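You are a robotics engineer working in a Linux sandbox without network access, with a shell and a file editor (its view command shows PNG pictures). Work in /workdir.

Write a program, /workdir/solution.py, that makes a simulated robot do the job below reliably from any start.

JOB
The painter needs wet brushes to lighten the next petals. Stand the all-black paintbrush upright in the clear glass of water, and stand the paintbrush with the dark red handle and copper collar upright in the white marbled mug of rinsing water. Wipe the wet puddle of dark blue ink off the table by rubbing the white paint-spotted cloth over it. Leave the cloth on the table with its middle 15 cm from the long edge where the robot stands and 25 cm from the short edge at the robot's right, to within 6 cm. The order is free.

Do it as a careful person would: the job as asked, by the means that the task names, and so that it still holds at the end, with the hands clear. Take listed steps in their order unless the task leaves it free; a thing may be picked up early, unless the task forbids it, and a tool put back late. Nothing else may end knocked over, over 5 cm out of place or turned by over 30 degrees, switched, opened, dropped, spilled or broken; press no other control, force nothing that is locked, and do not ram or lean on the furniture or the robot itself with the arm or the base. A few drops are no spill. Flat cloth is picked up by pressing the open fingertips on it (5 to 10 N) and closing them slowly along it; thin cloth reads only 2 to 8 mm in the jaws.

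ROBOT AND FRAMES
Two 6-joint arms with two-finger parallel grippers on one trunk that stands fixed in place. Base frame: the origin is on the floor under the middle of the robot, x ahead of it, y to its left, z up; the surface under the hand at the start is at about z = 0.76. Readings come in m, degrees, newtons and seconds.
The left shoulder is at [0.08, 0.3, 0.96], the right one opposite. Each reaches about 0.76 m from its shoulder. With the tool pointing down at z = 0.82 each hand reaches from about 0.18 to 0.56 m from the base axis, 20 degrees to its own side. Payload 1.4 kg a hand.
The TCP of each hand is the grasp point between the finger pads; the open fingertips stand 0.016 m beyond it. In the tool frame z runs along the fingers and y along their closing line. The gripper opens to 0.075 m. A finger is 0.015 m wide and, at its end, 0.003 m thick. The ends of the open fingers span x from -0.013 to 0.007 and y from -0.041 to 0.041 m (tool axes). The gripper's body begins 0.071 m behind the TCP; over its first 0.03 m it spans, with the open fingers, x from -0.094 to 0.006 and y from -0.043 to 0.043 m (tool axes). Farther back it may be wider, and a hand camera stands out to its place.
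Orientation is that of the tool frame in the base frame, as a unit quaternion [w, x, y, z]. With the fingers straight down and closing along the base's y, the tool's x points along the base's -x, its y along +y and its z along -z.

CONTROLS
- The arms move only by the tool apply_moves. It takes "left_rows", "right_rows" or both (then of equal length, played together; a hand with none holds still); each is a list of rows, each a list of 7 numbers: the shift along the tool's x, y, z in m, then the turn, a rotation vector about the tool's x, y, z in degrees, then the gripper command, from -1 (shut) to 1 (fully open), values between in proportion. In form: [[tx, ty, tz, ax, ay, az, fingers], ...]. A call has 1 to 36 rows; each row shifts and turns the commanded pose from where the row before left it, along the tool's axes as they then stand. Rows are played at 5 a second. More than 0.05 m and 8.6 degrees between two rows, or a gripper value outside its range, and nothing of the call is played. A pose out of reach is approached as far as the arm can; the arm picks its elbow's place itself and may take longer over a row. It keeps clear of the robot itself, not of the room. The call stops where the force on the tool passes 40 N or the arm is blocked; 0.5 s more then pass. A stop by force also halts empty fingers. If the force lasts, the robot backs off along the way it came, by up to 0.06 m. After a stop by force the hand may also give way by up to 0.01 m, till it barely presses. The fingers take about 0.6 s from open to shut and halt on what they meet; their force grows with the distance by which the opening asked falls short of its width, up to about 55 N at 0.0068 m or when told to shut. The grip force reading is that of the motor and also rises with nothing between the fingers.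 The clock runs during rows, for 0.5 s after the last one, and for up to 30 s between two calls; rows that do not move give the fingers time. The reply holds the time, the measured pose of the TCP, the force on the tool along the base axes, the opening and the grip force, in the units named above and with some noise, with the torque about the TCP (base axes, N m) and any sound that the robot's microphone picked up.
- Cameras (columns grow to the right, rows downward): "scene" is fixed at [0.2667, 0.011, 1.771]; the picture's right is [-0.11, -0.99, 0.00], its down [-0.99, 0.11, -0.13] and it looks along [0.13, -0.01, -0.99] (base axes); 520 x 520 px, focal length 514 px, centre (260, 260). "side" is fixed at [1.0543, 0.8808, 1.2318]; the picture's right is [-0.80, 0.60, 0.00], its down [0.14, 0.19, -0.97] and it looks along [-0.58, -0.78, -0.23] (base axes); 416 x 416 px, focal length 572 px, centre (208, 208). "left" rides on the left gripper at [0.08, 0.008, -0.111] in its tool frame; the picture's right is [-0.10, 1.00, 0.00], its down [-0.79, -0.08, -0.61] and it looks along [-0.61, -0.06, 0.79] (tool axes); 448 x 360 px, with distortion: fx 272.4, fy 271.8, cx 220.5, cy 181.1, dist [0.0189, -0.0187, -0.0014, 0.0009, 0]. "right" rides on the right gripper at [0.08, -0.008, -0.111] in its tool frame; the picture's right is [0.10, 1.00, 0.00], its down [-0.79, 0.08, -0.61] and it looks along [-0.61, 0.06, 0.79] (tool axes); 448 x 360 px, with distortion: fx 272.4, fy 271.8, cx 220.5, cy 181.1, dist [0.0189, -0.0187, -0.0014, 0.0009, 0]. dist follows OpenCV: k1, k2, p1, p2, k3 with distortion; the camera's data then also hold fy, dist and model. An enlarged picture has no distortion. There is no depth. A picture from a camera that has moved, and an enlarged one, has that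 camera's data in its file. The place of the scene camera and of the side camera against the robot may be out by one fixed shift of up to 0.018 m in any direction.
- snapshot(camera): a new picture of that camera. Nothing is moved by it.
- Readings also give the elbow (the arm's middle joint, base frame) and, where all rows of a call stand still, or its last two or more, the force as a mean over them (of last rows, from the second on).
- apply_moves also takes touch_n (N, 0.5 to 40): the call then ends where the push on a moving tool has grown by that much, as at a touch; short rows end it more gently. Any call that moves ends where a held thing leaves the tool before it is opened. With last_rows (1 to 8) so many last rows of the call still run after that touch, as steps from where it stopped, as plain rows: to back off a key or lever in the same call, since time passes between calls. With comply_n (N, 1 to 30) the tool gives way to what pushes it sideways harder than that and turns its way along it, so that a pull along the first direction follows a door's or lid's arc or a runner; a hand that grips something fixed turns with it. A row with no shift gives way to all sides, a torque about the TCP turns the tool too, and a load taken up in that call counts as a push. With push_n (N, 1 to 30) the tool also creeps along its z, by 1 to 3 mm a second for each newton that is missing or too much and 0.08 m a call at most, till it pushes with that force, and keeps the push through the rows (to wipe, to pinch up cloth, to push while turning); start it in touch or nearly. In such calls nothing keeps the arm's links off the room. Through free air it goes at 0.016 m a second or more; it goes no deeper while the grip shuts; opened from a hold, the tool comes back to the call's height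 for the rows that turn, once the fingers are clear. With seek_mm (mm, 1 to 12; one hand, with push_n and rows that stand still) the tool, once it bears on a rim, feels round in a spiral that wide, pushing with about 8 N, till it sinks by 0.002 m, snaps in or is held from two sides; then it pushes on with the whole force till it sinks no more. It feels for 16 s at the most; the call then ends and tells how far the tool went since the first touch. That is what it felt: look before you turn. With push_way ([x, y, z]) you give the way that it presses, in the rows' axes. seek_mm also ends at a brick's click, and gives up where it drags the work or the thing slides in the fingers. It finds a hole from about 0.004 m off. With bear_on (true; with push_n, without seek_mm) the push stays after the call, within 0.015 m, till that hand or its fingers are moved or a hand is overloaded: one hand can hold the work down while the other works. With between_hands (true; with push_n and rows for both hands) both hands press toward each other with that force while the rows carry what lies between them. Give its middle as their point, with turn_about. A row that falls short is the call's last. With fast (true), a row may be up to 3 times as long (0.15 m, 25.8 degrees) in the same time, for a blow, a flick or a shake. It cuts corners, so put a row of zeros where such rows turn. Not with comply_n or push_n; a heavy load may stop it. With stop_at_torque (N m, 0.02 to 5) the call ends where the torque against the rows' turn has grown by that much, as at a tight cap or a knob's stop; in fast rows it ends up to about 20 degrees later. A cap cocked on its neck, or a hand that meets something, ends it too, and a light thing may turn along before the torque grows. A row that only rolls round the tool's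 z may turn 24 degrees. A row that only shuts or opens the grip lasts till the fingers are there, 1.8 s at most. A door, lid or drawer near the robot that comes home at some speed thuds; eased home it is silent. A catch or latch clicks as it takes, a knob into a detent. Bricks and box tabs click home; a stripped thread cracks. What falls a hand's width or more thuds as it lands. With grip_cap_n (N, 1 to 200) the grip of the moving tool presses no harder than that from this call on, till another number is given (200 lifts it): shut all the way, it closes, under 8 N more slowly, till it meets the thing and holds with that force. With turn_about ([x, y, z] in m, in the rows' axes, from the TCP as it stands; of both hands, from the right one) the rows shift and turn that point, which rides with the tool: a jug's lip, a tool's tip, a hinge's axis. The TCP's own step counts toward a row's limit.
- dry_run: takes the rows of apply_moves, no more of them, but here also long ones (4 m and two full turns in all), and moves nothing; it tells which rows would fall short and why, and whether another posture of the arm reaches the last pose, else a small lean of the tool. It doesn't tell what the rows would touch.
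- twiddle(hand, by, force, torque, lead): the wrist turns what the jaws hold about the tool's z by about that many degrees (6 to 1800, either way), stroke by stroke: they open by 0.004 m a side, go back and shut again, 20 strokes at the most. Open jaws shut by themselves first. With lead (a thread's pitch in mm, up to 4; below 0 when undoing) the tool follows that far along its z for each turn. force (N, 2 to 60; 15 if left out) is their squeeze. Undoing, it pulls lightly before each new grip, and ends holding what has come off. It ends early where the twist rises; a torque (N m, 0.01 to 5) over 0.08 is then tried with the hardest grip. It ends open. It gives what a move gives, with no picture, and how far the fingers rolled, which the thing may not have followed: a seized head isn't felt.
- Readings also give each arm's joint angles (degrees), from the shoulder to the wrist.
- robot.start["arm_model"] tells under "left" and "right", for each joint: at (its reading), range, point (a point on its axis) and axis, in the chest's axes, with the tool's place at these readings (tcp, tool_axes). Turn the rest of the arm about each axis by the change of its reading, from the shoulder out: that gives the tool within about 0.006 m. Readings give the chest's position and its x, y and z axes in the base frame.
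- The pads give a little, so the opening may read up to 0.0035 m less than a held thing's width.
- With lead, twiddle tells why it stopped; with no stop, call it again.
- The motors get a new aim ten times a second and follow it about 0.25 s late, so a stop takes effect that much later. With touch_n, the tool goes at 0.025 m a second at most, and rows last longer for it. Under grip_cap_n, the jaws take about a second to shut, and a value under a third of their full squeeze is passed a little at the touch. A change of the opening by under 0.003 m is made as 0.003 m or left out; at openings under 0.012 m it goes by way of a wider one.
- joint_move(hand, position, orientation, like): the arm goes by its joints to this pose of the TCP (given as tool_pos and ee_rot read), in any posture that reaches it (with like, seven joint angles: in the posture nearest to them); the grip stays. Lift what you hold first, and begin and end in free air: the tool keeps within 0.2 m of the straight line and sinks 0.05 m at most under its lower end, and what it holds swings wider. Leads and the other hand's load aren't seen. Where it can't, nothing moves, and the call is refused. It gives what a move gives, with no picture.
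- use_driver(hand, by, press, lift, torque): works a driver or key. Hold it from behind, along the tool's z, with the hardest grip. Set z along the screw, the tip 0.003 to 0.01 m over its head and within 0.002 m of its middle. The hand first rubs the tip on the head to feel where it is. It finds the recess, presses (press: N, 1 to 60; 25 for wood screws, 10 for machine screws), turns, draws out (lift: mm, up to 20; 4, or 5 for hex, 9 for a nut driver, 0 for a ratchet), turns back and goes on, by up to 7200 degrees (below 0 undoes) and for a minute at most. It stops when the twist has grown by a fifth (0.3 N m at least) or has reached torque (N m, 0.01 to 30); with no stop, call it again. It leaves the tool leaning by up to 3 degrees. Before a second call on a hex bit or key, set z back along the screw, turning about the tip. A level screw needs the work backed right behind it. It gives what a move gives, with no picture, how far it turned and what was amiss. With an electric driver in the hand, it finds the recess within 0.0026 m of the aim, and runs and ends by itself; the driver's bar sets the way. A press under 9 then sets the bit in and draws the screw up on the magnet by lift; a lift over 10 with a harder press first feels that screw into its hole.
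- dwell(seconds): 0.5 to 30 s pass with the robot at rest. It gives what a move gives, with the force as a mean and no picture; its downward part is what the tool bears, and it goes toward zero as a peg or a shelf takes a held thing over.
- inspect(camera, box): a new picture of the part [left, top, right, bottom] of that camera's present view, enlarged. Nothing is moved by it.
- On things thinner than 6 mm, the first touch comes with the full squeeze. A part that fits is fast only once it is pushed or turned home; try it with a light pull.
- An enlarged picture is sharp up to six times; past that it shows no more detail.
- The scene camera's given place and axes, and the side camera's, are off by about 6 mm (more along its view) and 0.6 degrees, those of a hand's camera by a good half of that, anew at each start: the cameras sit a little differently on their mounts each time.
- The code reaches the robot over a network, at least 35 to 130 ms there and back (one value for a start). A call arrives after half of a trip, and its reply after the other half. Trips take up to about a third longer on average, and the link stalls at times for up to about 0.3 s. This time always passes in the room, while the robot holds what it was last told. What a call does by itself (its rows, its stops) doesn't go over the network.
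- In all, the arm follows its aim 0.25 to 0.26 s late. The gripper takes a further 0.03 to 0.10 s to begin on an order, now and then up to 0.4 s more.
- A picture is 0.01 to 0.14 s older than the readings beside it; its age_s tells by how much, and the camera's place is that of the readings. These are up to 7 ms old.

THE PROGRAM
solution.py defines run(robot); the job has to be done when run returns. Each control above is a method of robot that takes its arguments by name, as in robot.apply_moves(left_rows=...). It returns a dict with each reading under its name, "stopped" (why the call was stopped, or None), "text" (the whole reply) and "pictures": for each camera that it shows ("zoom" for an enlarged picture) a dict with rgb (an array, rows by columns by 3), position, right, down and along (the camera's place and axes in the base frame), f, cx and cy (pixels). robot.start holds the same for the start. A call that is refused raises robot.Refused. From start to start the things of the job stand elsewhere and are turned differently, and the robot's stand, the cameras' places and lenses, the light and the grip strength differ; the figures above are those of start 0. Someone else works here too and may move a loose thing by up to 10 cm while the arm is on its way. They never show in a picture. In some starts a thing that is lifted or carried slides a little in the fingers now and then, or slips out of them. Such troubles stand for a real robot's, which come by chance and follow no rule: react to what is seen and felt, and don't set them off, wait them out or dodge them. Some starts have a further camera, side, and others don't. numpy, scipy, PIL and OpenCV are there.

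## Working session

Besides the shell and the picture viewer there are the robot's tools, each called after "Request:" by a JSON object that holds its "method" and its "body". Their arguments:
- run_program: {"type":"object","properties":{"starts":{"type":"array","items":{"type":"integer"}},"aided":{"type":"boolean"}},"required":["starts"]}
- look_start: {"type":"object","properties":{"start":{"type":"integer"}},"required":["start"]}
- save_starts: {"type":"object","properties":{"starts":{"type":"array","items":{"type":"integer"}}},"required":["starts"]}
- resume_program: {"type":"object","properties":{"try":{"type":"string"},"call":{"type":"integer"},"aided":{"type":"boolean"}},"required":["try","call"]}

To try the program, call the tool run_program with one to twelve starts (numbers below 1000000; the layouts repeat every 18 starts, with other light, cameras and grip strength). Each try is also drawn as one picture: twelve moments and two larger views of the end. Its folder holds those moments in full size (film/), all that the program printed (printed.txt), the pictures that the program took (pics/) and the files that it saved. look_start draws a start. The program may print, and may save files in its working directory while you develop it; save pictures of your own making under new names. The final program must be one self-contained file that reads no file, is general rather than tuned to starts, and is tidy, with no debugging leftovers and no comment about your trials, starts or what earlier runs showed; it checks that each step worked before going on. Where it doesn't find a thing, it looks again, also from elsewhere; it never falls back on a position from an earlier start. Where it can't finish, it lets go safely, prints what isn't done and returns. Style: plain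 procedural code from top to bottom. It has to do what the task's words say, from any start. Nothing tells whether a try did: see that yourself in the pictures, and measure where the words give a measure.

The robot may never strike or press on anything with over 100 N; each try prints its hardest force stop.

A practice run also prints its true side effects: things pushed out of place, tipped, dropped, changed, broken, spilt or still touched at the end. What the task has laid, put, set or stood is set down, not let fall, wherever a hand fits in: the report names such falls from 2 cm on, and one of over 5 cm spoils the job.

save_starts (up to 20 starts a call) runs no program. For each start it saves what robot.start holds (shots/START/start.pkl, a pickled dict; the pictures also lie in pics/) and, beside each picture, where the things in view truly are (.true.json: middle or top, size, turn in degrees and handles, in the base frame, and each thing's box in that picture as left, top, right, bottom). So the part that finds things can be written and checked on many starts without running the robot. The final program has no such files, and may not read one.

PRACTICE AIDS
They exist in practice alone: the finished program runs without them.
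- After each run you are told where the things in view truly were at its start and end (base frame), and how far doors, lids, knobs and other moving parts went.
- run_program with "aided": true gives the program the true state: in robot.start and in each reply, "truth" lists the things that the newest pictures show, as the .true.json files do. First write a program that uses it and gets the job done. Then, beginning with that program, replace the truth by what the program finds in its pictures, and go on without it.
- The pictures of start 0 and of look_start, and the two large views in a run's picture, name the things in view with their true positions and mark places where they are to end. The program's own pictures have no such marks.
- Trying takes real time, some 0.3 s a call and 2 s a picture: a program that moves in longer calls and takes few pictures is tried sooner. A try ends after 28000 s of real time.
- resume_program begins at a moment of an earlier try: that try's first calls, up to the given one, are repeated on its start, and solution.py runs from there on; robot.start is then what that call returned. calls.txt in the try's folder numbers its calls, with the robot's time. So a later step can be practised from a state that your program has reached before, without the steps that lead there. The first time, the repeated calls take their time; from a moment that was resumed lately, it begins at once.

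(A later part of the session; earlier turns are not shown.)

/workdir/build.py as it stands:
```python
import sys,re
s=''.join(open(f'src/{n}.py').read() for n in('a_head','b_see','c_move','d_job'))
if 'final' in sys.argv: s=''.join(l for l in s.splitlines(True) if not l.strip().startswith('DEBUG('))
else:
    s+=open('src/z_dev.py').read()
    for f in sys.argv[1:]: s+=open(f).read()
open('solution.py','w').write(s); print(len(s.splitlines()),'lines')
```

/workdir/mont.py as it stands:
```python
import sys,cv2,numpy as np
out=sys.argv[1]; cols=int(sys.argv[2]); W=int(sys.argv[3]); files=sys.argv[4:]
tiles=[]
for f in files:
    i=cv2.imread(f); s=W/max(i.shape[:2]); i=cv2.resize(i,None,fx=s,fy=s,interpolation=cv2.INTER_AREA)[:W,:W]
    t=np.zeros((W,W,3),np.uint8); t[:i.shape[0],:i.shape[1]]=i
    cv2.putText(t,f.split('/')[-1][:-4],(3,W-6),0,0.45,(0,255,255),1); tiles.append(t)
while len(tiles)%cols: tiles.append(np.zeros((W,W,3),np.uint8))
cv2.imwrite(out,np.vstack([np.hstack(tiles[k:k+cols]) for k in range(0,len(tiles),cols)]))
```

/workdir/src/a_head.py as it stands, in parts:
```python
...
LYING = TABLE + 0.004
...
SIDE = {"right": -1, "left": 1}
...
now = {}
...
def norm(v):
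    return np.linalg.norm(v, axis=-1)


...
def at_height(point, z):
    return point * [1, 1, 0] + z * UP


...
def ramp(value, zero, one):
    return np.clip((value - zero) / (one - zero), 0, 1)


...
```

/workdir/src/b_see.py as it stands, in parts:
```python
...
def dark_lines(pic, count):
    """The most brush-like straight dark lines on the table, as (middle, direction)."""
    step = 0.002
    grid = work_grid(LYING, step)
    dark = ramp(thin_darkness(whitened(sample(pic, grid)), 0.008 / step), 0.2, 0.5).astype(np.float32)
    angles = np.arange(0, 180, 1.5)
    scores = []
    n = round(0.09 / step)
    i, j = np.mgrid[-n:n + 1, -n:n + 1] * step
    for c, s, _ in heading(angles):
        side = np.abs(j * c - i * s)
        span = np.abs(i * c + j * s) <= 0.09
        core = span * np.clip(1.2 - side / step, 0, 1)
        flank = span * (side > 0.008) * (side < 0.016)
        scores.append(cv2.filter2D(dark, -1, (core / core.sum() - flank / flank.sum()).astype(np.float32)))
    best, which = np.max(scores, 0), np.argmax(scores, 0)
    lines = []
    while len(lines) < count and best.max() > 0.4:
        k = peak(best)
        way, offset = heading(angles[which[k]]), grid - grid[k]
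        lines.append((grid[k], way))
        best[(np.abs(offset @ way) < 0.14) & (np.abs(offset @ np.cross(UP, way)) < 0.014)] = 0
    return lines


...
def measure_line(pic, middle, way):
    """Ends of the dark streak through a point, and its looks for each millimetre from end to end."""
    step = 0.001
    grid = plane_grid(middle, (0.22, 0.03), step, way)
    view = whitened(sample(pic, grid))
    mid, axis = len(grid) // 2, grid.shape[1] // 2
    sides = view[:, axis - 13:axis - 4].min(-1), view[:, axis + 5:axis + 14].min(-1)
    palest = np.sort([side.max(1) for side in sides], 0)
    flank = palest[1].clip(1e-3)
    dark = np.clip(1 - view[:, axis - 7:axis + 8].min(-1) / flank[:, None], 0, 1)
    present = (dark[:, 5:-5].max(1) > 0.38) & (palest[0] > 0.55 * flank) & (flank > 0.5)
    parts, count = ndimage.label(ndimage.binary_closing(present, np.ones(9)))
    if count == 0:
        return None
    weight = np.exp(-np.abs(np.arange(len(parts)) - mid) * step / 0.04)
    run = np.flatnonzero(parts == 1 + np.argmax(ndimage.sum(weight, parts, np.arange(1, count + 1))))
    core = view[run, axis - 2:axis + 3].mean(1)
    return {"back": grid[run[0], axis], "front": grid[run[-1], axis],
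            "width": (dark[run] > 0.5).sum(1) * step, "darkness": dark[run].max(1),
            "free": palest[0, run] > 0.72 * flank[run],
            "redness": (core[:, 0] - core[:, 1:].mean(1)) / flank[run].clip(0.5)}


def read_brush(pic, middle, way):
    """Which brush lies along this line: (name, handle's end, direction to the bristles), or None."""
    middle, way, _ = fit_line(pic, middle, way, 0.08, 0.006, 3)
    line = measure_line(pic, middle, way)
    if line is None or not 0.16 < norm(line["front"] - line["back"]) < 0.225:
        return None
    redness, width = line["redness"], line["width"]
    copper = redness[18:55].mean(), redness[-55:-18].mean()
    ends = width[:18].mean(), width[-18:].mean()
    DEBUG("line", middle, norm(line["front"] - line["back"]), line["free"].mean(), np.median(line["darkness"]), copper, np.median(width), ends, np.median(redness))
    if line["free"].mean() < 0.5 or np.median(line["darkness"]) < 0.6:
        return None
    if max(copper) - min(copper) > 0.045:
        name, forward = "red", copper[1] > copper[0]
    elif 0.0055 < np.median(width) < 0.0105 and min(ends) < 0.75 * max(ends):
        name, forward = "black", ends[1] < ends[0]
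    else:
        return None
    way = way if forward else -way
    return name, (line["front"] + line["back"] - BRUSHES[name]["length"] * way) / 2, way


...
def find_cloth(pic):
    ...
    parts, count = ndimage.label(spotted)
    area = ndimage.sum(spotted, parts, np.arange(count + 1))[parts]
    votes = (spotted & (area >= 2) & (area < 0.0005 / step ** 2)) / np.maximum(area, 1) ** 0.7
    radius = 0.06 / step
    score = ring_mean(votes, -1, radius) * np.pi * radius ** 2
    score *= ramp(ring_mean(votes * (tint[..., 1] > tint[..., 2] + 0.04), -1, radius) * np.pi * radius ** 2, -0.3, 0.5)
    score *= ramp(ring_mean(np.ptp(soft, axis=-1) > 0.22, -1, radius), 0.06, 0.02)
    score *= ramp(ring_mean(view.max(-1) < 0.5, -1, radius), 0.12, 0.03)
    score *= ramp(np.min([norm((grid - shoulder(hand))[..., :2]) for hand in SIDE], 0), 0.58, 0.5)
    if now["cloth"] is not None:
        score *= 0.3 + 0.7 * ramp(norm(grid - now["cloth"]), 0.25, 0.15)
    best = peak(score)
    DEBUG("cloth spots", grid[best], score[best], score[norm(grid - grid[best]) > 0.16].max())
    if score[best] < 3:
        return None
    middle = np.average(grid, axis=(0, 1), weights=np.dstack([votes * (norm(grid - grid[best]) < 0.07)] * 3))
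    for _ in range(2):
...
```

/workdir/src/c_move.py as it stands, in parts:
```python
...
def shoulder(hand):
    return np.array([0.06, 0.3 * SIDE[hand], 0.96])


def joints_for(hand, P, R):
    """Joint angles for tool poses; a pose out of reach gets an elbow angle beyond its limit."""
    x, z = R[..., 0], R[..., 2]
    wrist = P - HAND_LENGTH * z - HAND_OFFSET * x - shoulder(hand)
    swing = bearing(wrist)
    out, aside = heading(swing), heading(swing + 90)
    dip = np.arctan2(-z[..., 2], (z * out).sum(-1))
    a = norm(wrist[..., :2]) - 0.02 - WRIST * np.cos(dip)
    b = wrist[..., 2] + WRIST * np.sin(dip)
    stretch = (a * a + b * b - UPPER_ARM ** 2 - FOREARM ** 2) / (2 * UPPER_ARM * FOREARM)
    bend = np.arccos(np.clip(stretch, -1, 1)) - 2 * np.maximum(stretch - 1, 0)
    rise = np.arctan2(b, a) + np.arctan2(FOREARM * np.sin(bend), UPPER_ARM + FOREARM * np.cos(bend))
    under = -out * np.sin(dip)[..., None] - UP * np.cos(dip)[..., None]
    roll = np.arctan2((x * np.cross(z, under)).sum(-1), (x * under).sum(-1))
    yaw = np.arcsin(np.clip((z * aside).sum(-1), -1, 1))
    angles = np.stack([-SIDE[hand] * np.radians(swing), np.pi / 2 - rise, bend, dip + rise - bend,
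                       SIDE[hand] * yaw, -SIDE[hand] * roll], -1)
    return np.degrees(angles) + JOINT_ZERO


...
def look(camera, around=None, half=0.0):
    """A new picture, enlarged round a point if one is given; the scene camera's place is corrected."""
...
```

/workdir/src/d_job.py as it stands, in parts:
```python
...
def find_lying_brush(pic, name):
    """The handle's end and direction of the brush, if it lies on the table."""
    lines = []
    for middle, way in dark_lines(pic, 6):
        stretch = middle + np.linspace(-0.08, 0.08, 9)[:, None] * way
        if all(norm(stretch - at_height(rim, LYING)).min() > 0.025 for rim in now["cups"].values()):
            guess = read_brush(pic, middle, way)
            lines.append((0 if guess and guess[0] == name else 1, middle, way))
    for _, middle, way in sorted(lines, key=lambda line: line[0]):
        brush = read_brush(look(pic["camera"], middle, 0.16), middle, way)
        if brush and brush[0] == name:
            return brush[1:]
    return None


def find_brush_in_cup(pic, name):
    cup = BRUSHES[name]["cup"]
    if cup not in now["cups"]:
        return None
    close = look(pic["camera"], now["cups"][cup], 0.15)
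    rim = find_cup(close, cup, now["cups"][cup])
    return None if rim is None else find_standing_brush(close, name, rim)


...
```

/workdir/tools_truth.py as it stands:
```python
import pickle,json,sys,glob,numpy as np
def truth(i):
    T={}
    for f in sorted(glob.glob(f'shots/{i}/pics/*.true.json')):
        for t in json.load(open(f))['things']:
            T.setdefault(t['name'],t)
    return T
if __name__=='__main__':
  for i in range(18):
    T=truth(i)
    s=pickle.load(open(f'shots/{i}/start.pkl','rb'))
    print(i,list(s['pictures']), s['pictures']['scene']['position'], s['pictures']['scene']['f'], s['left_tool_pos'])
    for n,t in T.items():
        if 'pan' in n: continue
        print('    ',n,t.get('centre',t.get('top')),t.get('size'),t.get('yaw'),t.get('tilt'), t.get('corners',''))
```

```bash
cd /workdir && grep -v -e '  T' -e 'standing plan' -e '  \. ' runs/011_start6/log.txt | cut -c1-220 | tail -75 | head -50; ls runs/011_start6/pics | tail -30 | tr '\n' ' '
```

```text
71/144.1: glass 0.838
72/144.1: cloth spots [0.34 -0.196 0.765] 27.1 2.73
72/144.1: outline [0.333 -0.21 0.765] [0.329 -0.215 0.765] 0.08908 0.112
72/144.1: outline [0.329 -0.215 0.765] [0.328 -0.215 0.765] 0.08921 0.114
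72/144.1: cloth check [-0.001564 -0.0139 0]
72/144.1: JOB black
72/144.1: line [0.276 0.122 0.764] 0.199 1 0.904 (0.01696 0.000978) 0.008 (0.0025 0.008167) 0.00452
73/144.1: line [0.276 0.122 0.764] 0.203 1 0.916 (0.01563 0.005099) 0.012 (0.002944 0.01167) 0.00532
76/144.1: line [0.276 0.122 0.764] 0.2 1 0.907 (0.004705 0.01471) 0.009 (0.0085 0.0025) 0.005661
77/144.1: line [0.276 0.122 0.764] 0.203 1 0.915 (0.004863 0.01555) 0.012 (0.01156 0.002889) 0.005247
87/170.2: line [0.796 -0.01445 0.764] 0.195 0.99 0.944 (-0.008337 0.01246) 0.008 (0.007278 0.009944) 0.001745
88/170.2: line [0.796 -0.01489 0.764] 0.192 0.974 0.98 (0.0219 0.02391) 0.009 (0.008389 0.011) 0.02249
94/177.0: PRINT the black brush isn't found
96/178.1: mug 0.961
96/178.1: glass 0.844
96/178.1: JOB black
96/178.1: line [0.276 0.122 0.764] 0.199 1 0.905 (0.01674 0.0006009) 0.008 (0.0025 0.008056) 0.005101
97/178.1: line [0.276 0.122 0.764] 0.203 1 0.915 (0.0157 0.005049) 0.012 (0.003056 0.01156) 0.005552
100/178.1: line [0.276 0.122 0.764] 0.2 1 0.908 (0.005065 0.01422) 0.009 (0.0085 0.002444) 0.005596
101/178.1: line [0.276 0.122 0.764] 0.203 1 0.915 (0.005069 0.01539) 0.012 (0.01161 0.003) 0.005374
111/203.9: line [0.788 -0.012 0.764] 0.172 0.988 0.952 (-0.0009577 0.01019) 0.009 (0.008 0.01) 0.004667
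112/203.9: line [0.788 -0.01289 0.764] 0.17 0.965 0.956 (0.02535 0.02583) 0.009 (0.009 0.01061) 0.02518
117/210.5: PRINT the black brush isn't found
119/211.5: mug 0.961
119/211.5: glass 0.834
119/211.5: JOB black
119/211.5: line [0.276 0.122 0.764] 0.199 1 0.905 (0.01857 0.002441) 0.008 (0.002444 0.008) 0.00565
120/211.5: line [0.276 0.122 0.764] 0.203 1 0.914 (0.01539 0.004885) 0.012 (0.003 0.01167) 0.005378
123/211.5: line [0.276 0.122 0.764] 0.2 1 0.907 (0.004287 0.01482) 0.009 (0.0085 0.0025) 0.005147
124/211.5: line [0.276 0.122 0.764] 0.203 1 0.914 (0.004894 0.01533) 0.012 (0.01172 0.003) 0.00536
134/237.6: line [0.796 -0.016 0.764] 0.191 0.964 0.953 (-0.005949 0.009024) 0.008 (0.007111 0.009278) 0.002022
135/237.6: line [0.796 -0.016 0.764] 0.189 0.968 0.953 (0.02156 0.02533) 0.009 (0.008 0.01028) 0.02465
140/244.2: PRINT the black brush isn't found
142/245.3: mug 0.961
142/245.3: glass 0.833
142/245.3: JOB black
142/245.3: line [0.276 0.122 0.764] 0.199 1 0.905 (0.015 0.00059) 0.008 (0.0025 0.008) 0.00537
143/245.3: line [0.276 0.122 0.764] 0.203 1 0.915 (0.01587 0.004788) 0.012 (0.003 0.01172) 0.005179
146/245.3: line [0.276 0.122 0.764] 0.2 1 0.909 (0.004662 0.01446) 0.009 (0.008556 0.0025) 0.006129
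147/245.3: line [0.276 0.122 0.764] 0.203 1 0.915 (0.005168 0.01566) 0.012 (0.01167 0.002944) 0.005286
157/271.7: line [0.792 -0.01289 0.764] 0.177 0.983 0.944 (0.006715 0.009157) 0.009 (0.008111 0.01011) 0.006177
158/271.7: line [0.792 -0.01289 0.764] 0.174 0.971 0.97 (0.02475 0.02377) 0.009 (0.009 0.01089) 0.02307
162/278.1: PRINT the black brush isn't found
164/279.2: mug 0.961
164/279.2: glass 0.835
164/279.2: JOB black
164/279.2: line [0.276 0.122 0.764] 0.199 1 0.906 (0.01693 0.001033) 0.008 (0.0025 0.008111) 0.005318
165/279.2: line [0.276 0.122 0.764] 0.203 1 0.913 (0.01495 0.004719) 0.012 (0.003 0.01167) 0.005211
168/279.2: line [0.276 0.122 0.764] 0.2 1 0.909 (0.003926 0.01319) 0.009 (0.008444 0.0025) 0.005605
169/279.2: line [0.276 0.122 0.764] 0.203 1 0.914 (0.004494 0.01547) 0.012 (0.01167 0.003056) 0.00539
221_zoom.json 221_zoom.png 223_right.json 223_right.png 225_right.json 225_right.png 226_zoom.json 226_zoom.png 230_left.json 230_left.png 231_zoom.json 231_zoom.png 232_zoom.json 232_zoom.png 233_zoom.json 233_zoom.png 234_zoom.json 234_zoom.png 237_scene.json 237_scene.png 238_zoom.json 238_zoom.png 239_zoom.json 239_zoom.png 240_zoom.json 240_zoom.png 241_zoom.json 241_zoom.png 242_zoom.json 242_zoom.png 
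```

View /workdir/runs/011_start6/film.png

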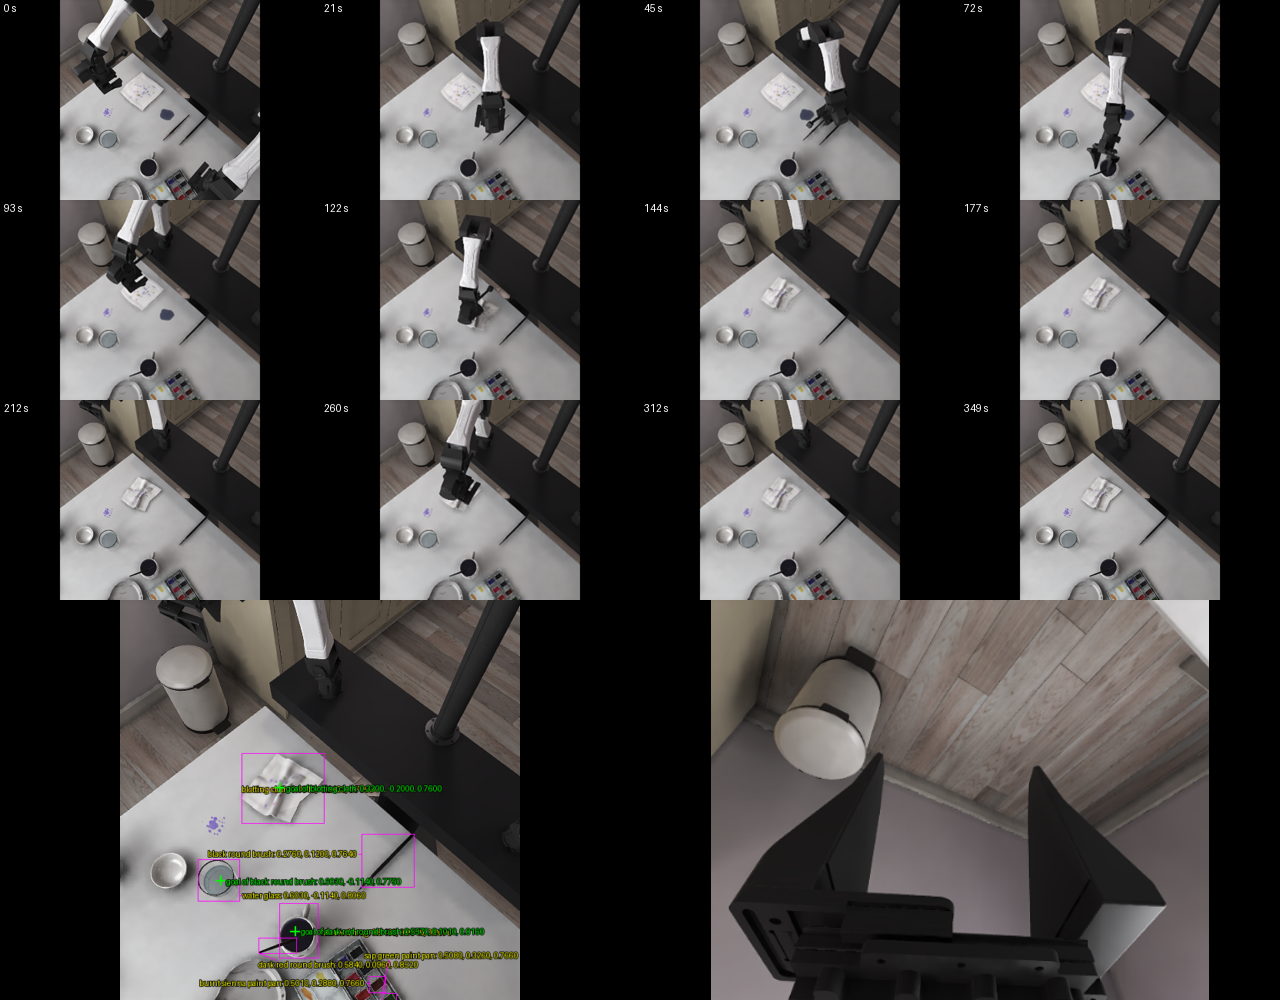

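```bash
cd /workdir && ls runs/011_start6/pics | grep png | tr '\n' ' ' | cut -c1-900; grep -n '^ *7[0-9]' runs/011_start6/calls.txt | cut -c1-150
```

```text
000_left.png 000_right.png 000_scene.png 000_side.png 010_scene.png 013_right.png 016_scene.png 017_zoom.png 021_right.png 023_right.png 034_zoom.png 038_zoom.png 041_zoom.png 056_scene.png 057_zoom.png 058_zoom.png 059_zoom.png 060_zoom.png 061_zoom.png 091_scene.png 092_zoom.png 093_zoom.png 094_zoom.png 095_zoom.png 096_zoom.png 097_zoom.png 098_zoom.png 099_zoom.png 102_right.png 104_right.png 105_zoom.png 109_left.png 110_zoom.png 111_zoom.png 112_zoom.png 113_zoom.png 114_zoom.png 115_zoom.png 119_scene.png 120_zoom.png 121_zoom.png 122_zoom.png 123_zoom.png 124_zoom.png 125_zoom.png 126_zoom.png 128_right.png 131_right.png 132_zoom.png 136_left.png 137_zoom.png 138_zoom.png 139_zoom.png 140_zoom.png 141_zoom.png 144_scene.png 145_zoom.png 146_zoom.png 147_zoom.png 148_zoom.png 149_zoom.png 150_zoom.png 151_zoom.png 153_right.png 156_right.png 157_zoom.png 160_left.png 161_zoom.png
70:70 144.1 s apply_moves
71:71 144.1 s snapshot
72:72 144.4 s inspect
73:73 145.8 s inspect
74:74 145.9 s inspect
75:75 145.9 s inspect
76:76 146.0 s inspect
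77:77 147.3 s inspect
78:78 147.4 s inspect
79:79 147.4 s inspect
```

```bash
cd /workdir && python3 mont.py tmp/m.png 3 400 runs/011_start6/pics/{092_zoom,017_zoom,102_right,104_right,109_left,105_zoom}.png | tail -1
```

```text
(no output)
```

View /workdir/tmp/m.png

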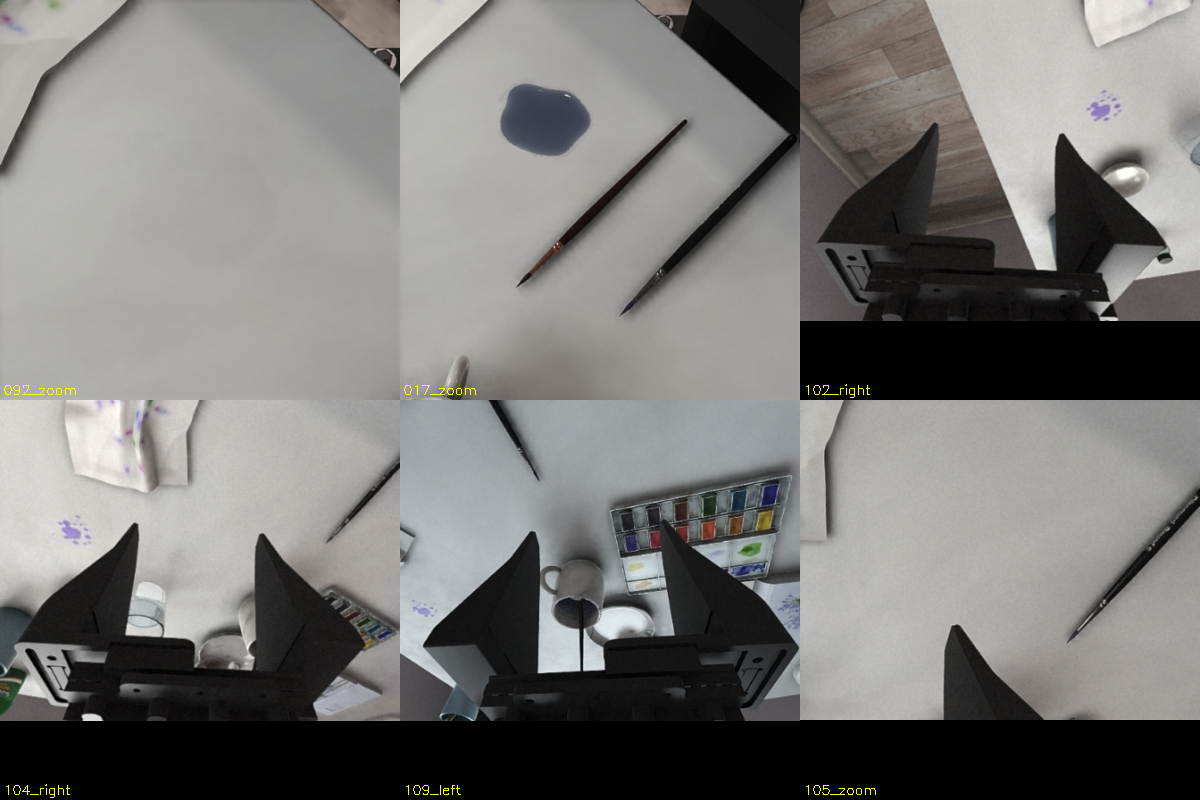

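```bash
cd /workdir && python3 - <<'E'
p='src/b_see.py'; s=open(p).read()
s=s.replace('''"width": (dark[run] > 0.5).sum(1) * step,''','''"width": (dark[run] > 0.75 * dark[run].max(1, keepdims=True).clip(0.6)).sum(1) * step,''')
s=s.replace("0.0055 < np.median(width) < 0.0105","0.0045 < np.median(width) < 0.0135")
s=s.replace('''    best, which = np.max(scores, 0), np.argmax(scores, 0)
''','''    best, which = np.max(scores, 0) * (arm_distance(grid) < 0.64), np.argmax(scores, 0)
''')
s=s.replace("ramp(np.min([norm((grid - shoulder(hand))[..., :2]) for hand in SIDE], 0), 0.58, 0.5)","ramp(arm_distance(grid), 0.58, 0.5)")
open(p,'w').write(s)
p='src/c_move.py'; s=open(p).read()
s=s.replace('''def joints_for(hand, P, R):''','''def arm_distance(points):
    """Level distance from the nearer shoulder."""
    return np.min([norm((points - shoulder(hand))[..., :2]) for hand in SIDE], 0)


def joints_for(hand, P, R):''')
open(p,'w').write(s)
E
python3 build.py; python3 test_see.py brush | cut -c1-200 | tail -20; grep -h ' line ' runs/011_start[125]/log.txt | cut -c1-150
```

```text
1184 lines
1 found 1 0/0.0: line [0.378 -0.0215 0.764] 0.191 1 0.957 (0.01359 0.103) 0.004 (0.002667 0.001944) 0.02296
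0/0.0: line [0.28 -0.306 0.764] 0.167 0.244 0.714 (0.01034 0.003539) 0.004 (0.002167 0.003667) 0.008973
10 found 0 0/0.0: line [0.362 0.111 0.764] 0.196 1 0.863 (-0.01525 -0.01028) 0.004 (0.004389 0.0006667) -0.01278
0/0.0: line [0.418 0.041 0.764] 0.16 1 0.734 (-0.01034 0.006847) 0.004 (0.001611 0.002278) -0.003046
4061 wrong ('red', array([0.605, 0.18 , 0.764]), array([0.199, 0.98 , 0.   ])) [264 130]
8065 wrong ('black', array([0.53 , 0.32 , 0.764]), array([-0.182, -0.983, -0.   ])) [308 262]
50071 wrong ('black', array([0.231, 0.069, 0.764]), array([1.   , 0.017, 0.   ])) [-11  -5]
50071 found 1 0/0.0: line [0.324 0.0705 0.764] 0.204 1 0.922 (-0.001827 0.01099) 0.006 (0.006333 0.002056) 0.0001225
0/0.0: line [0.374 0.0004998 0.764] 0.193 0.711 0.926 (0.009162 0.152) 0.004 (0.002778 0.002611) 0.02371
0/0.0: line [0.23 0.03201 0.764] 0.196 0.05584 0.699 (0.02556 0.02631) 0.003 (0.003444 0.003611) 0.02533
0/0.0: line [0.284 -0.288 0.764] 0.164 0.06061 0.595 (-0.002518 0.001263) 0.008 (0.003667 0.007056) 0.0001613
[3 0] [4. 2.] [6 2]
16/38.8: line [0.318 0.077 0.764] 0.203 1 0.955 (-0.002945 0.004817) 0.008 (0.007222 0.002) -0.002466
16/38.8: line [0.37 0.007 0.764] 0.19 1 0.955 (0.01283 0.103) 0.005 (0.003722 0.002222) 0.02223
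16/38.8: line [0.274 -0.278 0.764] 0.166 0.719 0.725 (0.008819 0.002968) 0.006 (0.002056 0.006444) 0.006019
17/38.8: line [0.37 0.007 0.764] 0.192 1 0.933 (0.03916 0.15) 0.006 (0.003944 0.002722) 0.04898
48/95.8: line [0.274 -0.274 0.764] 0.167 0.685 0.725 (0.007335 0.003795) 0.0055 (0.001833 0.005833) 0.006362
49/95.8: line [0.318 0.0775 0.764] 0.204 1 0.931 (0.001262 0.008449) 0.008 (0.007722 0.002389) 0.0009275
50/95.8: line [0.224 -0.054 0.764] 0.198 0 0.729 (0.03063 0.01719) 0.006 (0.005278 0.005333) 0.02171
53/95.8: line [0.273 -0.274 0.764] 0.169 0.959 0.792 (0.01408 0.005152) 0.007 (0.006056 0.006833) 0.01089
79/169.4: line [0.802 0.318 0.764] 0.189 0.947 0.468 (-0.0249 -0.02526) 0 (0.0002222 0.003667) -0.02446
80/169.4: line [0.318 0.0775 0.764] 0.204 1 0.932 (0.0008761 0.00833) 0.008 (0.007778 0.002389) 0.0005752
112/226.2: line [0.802 0.318 0.764] 0.189 0.947 0.465 (-0.02395 -0.0247) 0 (0.0002222 0.003667) -0.02443
113/226.2: line [0.224 -0.058 0.764] 0.203 0 0.728 (0.02917 0.01642) 0.006 (0.005222 0.005167) 0.02181
118/226.2: line [0.802 0.318 0.764] 0.175 1 0.697 (-0.01619 -0.02183) 0.004 (0.001778 0.003) -0.01954
119/226.2: line [0.802 0.318 0.764] 0.189 0.947 0.465 (-0.02395 -0.0247) 0 (0.0002222 0.003667) -0.02443
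120/226.2: line [0.224 -0.058 0.764] 0.196 0 0.727 (0.02951 0.01693) 0.006 (0.005278 0.005444) 0.022
125/226.2: line [0.802 0.318 0.764] 0.175 1 0.696 (-0.01632 -0.02215) 0.004 (0.001778 0.003) -0.01989
12/27.9: line [0.38 0.131 0.764] 0.202 1 0.905 (-0.0004538 0.006162) 0.008 (0.007444 0.002167) 0.0005858
12/27.9: line [0.434 0.06 0.764] 0.192 1 0.907 (0.01581 0.172) 0.005 (0.003778 0.002) 0.03556
12/27.9: line [0.581 0.294 0.764] 0.185 0.919 0.603 (0.01892 0.009267) 0.007 (0.004722 0.008) 0.01481
13/27.9: line [0.434 0.0605 0.764] 0.192 1 0.908 (0.04365 0.122) 0.007 (0.003722 0.003333) 0.0508
48/88.0: line [0.38 0.131 0.764] 0.202 1 0.907 (-0.0009222 0.00592) 0.008 (0.007389 0.002111) 0.000896
48/88.0: line [0.581 0.294 0.764] 0.185 0.914 0.599 (0.01858 0.007409) 0.007 (0.004444 0.008) 0.01396
49/88.0: line [0.38 0.131 0.764] 0.203 1 0.909 (0.002549 0.009224) 0.009 (0.009 0.002444) 0.002745
51/88.0: line [0.581 0.294 0.764] 0.182 0.219 0.795 (0.0166 0.007593) 0.013 (0.01006 0.01272) 0.01289
52/88.0: line [0.33 -0.22 0.764] 0.164 1 0.729 (0.01782 0.0138) 0.005 (0.004278 0.004944) 0.0135
80/169.5: line [0.38 0.131 0.764] 0.203 1 0.905 (9.075e-05 0.007078) 0.008 (0.006944 0.002167) 0.001437
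80/169.5: line [0.581 0.294 0.764] 0.185 0.903 0.62 (0.01885 0.009031) 0.0065 (0.004833 0.007667) 0.01391
81/169.5: line [0.38 0.131 0.764] 0.203 1 0.911 (0.003259 0.009718) 0.009 (0.009111 0.002444) 0.002762
114/226.7: line [0.581 0.294 0.764] 0.185 0.914 0.604 (0.01823 0.0057) 0.006 (0.004944 0.008056) 0.01405
115/226.7: line [0.581 0.294 0.764] 0.182 0.224 0.796 (0.01704 0.007234) 0.013 (0.01011 0.01283) 0.01233
118/226.7: line [0.354 -0.198 0.764] 0.164 0.994 0.728 (0.01262 0.0186) 0.005 (0.004444 0.004611) 0.014
119/226.7: line [0.581 0.294 0.764] 0.185 0.914 0.604 (0.01823 0.0057) 0.006 (0.004944 0.008056) 0.01405
122/226.7: line [0.581 0.294 0.764] 0.182 0.224 0.797 (0.01792 0.007138) 0.013 (0.01 0.01272) 0.01276
123/226.7: line [0.354 -0.198 0.764] 0.164 0.994 0.726 (0.01254 0.01796) 0.005 (0.0045 0.004611) 0.0146
12/26.5: line [0.272 0.065 0.764] 0.202 1 0.905 (0.01829 0.01098) 0.007 (0.0008333 0.006389) 0.01256
12/26.5: line [0.322 -0.0065 0.764] 0.191 1 0.847 (0.02278 0.169) 0.005 (0.002833 0.001333) 0.03888
12/26.5: line [0.218 -0.276 0.764] 0.163 0.04268 0.648 (0.00889 0.009806) 0.007 (0.005222 0.005667) 0.009909
13/26.5: line [0.322 -0.006 0.764] 0.191 1 0.924 (0.04686 0.101) 0.007 (0.003778 0.003722) 0.05141
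43/85.1: line [0.272 0.065 0.764] 0.202 1 0.905 (0.01952 0.01047) 0.007 (0.0007222 0.0065) 0.013
43/85.1: line [0.218 -0.276 0.764] 0.163 0.06098 0.644 (0.008158 0.008523) 0.007 (0.005167 0.005167) 0.008926
44/85.1: line [0.272 0.065 0.764] 0.204 1 0.914 (0.01306 0.005522) 0.009 (0.002611 0.008278) 0.005957
46/85.1: line [0.219 -0.276 0.764] 0.167 0.839 0.848 (0.005702 0.00593) 0.007 (0.005889 0.006222) 0.005511
75/157.2: line [0.272 0.065 0.764] 0.202 1 0.9 (0.01908 0.01298) 0.007 (0.0008889 0.006556) 0.01282
76/157.2: line [0.272 0.065 0.764] 0.204 1 0.914 (0.01289 0.005401) 0.009 (0.002556 0.008056) 0.00575
```

```bash
cd /workdir && for s in 5 1 2; do echo == $s; grep -v -e '  T' -e ' line ' -e 'standing plan' -e '  \. ' -e outline -e ': mug' -e ': glass' -e 'cloth spots' runs/011_start$s/log.txt | cut -c1-170; done
```

```text
== 5
10/21.3: shift [-0.006296 -0.001025 1.11e-16] 719 703
12/26.5: edges ([0.178 -0.2 0.76] [-1 0.01745 -0]) ([0.42 -0.514 0.76] [-0.01745 -1 -0])
12/26.5: place [0.327 -0.262 0.76]
12/26.5: JOB red
13/26.5: pick plan red [0.227 -0.006 0.764] 0 0 29 right -9 0 0.05 put_in_cup
16/39.9: handle 0.841 ([0.01301 0.000233 0] -1 0.04941 0.007)
18/41.3: handle 0.866 ([0.003036 0.001901 0] -1.5 0.04706 0.007)
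22/51.1: hold {name:red end:[-0.05502 3.496e-19 0.0125] way:[1 -6.722e-18 0]} 0.0053
25/60.2: cup [-0.002 0 0]
25/60.2: held 0.871 0.906 0.971 0.01387 0.08384 0.01 1.5 -0.005839
25/60.2: offsets [0.004493 -0.00915 0] [0.004807 -0.01283 0]
29/64.0: still 0.613 3.31e+05 0.929
31/66.9: still 0.168 1.91e+05 0.712
49/85.1: standing red 0.997 0.04239 21 6 19
50/85.1: JOB ink
50/85.1: cloth [0.308 -0.283 0.76] right 1.73 -60
55/108.3: pinch 0.0042
75/157.2: cloth check [-0.009892 0.007722 0]
75/157.2: JOB black
76/157.2: pick plan black [0.18 0.0658 0.764] -0.5 3.19 33.8 right -9.5 -12 0.08 put_in_cup
79/169.5: handle 0.949 ([0.01099 -0.001096 0] -0.5 0.00151 0.009)
82/171.6: handle 0.954 ([0.004017 0.001965 0] -0.5 0.0009797 0.008)
86/181.2: hold {name:black end:[-0.08029 -8.379e-20 0.02893] way:[0.978 1.06e-18 -0.208]} 0.008
89/190.2: cup [0 -0.001 0]
89/190.2: held 0.839 0.92 0.981 0.02096 0.09398 0.016 0 -0.01598
89/190.2: offsets [0.01362 -0.01914 0] [0.01394 -0.02087 -1.11e-16]
93/193.7: still 0.591 3.13e+05 1.08
96/197.0: still 0.152 6.74e+04 1.03
112/215.1: standing black 1 0.0719 18 12 26
116/215.1: standing red 0.996 0.0423 21 6 19
117/215.1: cloth check [-0.007625 0.003215 0]
== 1
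10/21.4: shift [-0.005742 0.02851 -1.11e-16] 769 791
16/38.8: edges ([0.23 -0.2 0.76] [-1 -0.004363 0]) ([0.42 -0.502 0.76] [0.05669 -0.998 0])
16/38.8: place [0.38 -0.254 0.76]
16/38.8: JOB red
17/38.8: pick plan red [0.276 0.007 0.764] 0 0.08237 14.8 right -9 12 0.05 put_in_cup
20/50.7: handle 0.869 ([0.009063 -0.005407 0] 3 0.04866 0.007)
22/51.9: handle 0.897 ([-0.001997 -0.0001047 0] 3 0.05774 0.007)
26/61.7: hold {name:red end:[-0.05268 -1.862e-19 0.001939] way:[0.978 3.666e-18 0.208]} 0.0049
29/70.1: cup [-0.006 -0.001 0]
29/70.1: held 0.878 0.89 0.984 0.006737 0.118 -0.004 0 0.01231
29/70.1: offsets [-0.01353 0.003095 0] [-0.01414 0.003501 0]
34/74.7: still 0.776 7.48e+05 0.92
36/77.5: still 0.48 3.84e+05 0.79
55/95.8: standing red 0.997 0.06506 15 6 33
56/95.8: JOB ink
56/95.8: cloth [0.361 -0.268 0.76] right 0.146 180
60/116.4: pinch 0.0076
79/169.4: cloth check [-0.0003147 -0.01418 0]
79/169.4: JOB black
80/169.4: pick plan black [0.226 0.0767 0.764] 0.5 1.05 10.1 right -5.5 0 0.065 put_in_cup
83/181.7: handle 0.966 ([0.008116 -0.005889 0] 3.5 0.003755 0.01)
85/182.9: handle 0.97 ([0 1.388e-17 0] 3.5 0.003959 0.01)
89/192.3: hold {name:black end:[-0.06822 -2.276e-20 0.0125] way:[1 3.49e-19 0]} 0.008
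93/201.9: cup [-0.001 -0.001 0]
93/201.9: held 0.871 0.886 0.984 0.01483 0.12 0.002 3 0.008813
93/201.9: offsets [-0.01061 0.001539 0] [-0.01307 -0.004465 0]
97/205.1: still 0.776 1.14e+06 0.993
100/208.5: still 0.722 1.07e+06 0.985
119/226.2: standing black 0.964 0.06922 321 12 45
126/226.2: standing red 0.997 0.06507 15 6 33
127/226.2: cloth check [0.0002198 -0.01416 0]
== 2
10/22.0: shift [0.0001667 -0.001459 -2.22e-16] 749 817
12/27.9: edges ([0.286 -0.2 0.76] [-1 0.008727 -0]) ([0.42 -0.438 0.76] [-0.008727 -1 -0])
12/27.9: place [0.436 -0.188 0.76]
12/27.9: JOB red
13/27.9: pick plan red [0.335 0.05964 0.764] 0.5 6 19.5 right -11.5 12 0.05 put_in_cup
16/40.6: handle 0.904 ([-0.009004 0.001538 0] -0.5 0.0484 0.007)
19/42.6: handle 0.913 ([-0.001026 -0.002991 0] -0.5 0.04738 0.009)
25/53.6: hold {name:red end:[-0.05762 1.746e-19 0.0008898] way:[0.978 -3.126e-18 0.208]} 0.005
29/62.8: cup [-0.002 0.001 0]
29/62.8: held 0.915 0.91 0.974 0.008204 0.07996 -0.008 3 0.003042
29/62.8: offsets [-0.001536 0.007314 0] [-0.002266 0.004254 0]
34/67.2: still 0.712 4.76e+05 0.938
36/70.0: still 0.331 3.14e+05 0.708
53/88.0: standing red 0.999 0.03664 12 18 19
54/88.0: JOB ink
54/88.0: cloth [0.417 -0.213 0.76] right 1.73 -60
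59/110.6: pinch 0.0043
80/169.5: cloth check [0.002139 -0.007379 0]
80/169.5: JOB black
81/169.5: pick plan black [0.287 0.131 0.764] -0.5 0.935 2.51 right -3.5 12 0.05 put_in_cup
84/181.3: handle 0.971 ([-0.01299 0.001113 0] -0.5 0.0007865 0.009)
86/182.5: handle 0.979 ([-0.001017 -0.001991 0] -0.5 0.001784 0.011)
90/191.8: hold {name:black end:[-0.05298 -2.381e-20 0.001876] way:[0.978 4.661e-19 0.208]} 0.0078
95/202.1: cup [0 -0.001 0]
95/202.1: held 0.888 0.88 0.981 0.005802 0.115 -0.008 3 0.00928
95/202.1: offsets [-0.001412 0.01097 0] [-0.005793 0.008105 0]
99/205.4: still 0.683 5.54e+05 1.03
102/208.8: still 0.666 5.46e+05 0.975
119/226.7: standing black 0.932 0.06149 303 -12 40
124/226.7: standing red 0.998 0.03661 12 18 19
125/226.7: cloth check [0.0009839 -0.006037 0]
```

```bash
cd /workdir && python3 - <<'E'
p='src/b_see.py'; s=open(p).read()
old=s[s.index('    if line["free"].mean() < 0.5'):s.index('    way = way if forward else -way')]
new='''    if line["free"].mean() < 0.55 or np.median(line["darkness"]) < 0.78:
        return None
    if np.median(redness) > 0.02 and max(copper) > 0.065:
        name, forward = "red", copper[1] > copper[0]
    elif 0.0045 < np.median(width) < 0.0135 and min(ends) < 0.55 * max(ends):
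        name, forward = "black", ends[1] < ends[0]
    else:
        return None
'''
s=s.replace(old,new)
open(p,'w').write(s)
p='src/d_job.py'; s=open(p).read()
old=s[s.index('    lines = []\n    for middle, way in dark_lines'):s.index('def find_brush_in_cup')]
new='''    for middle, way in dark_lines(pic, 6):
        stretch = middle + np.linspace(-0.08, 0.08, 9)[:, None] * way
        if all(norm(stretch - at_height(rim, LYING)).min() > 0.025 for rim in now["cups"].values()):
            brush = read_brush(look(pic["camera"], middle, 0.16), middle, way)
            if brush and brush[0] == name:
                return brush[1:]
    return None


'''
s=s.replace(old,new)
open(p,'w').write(s)
E
python3 build.py
```

```text
1180 lines
```

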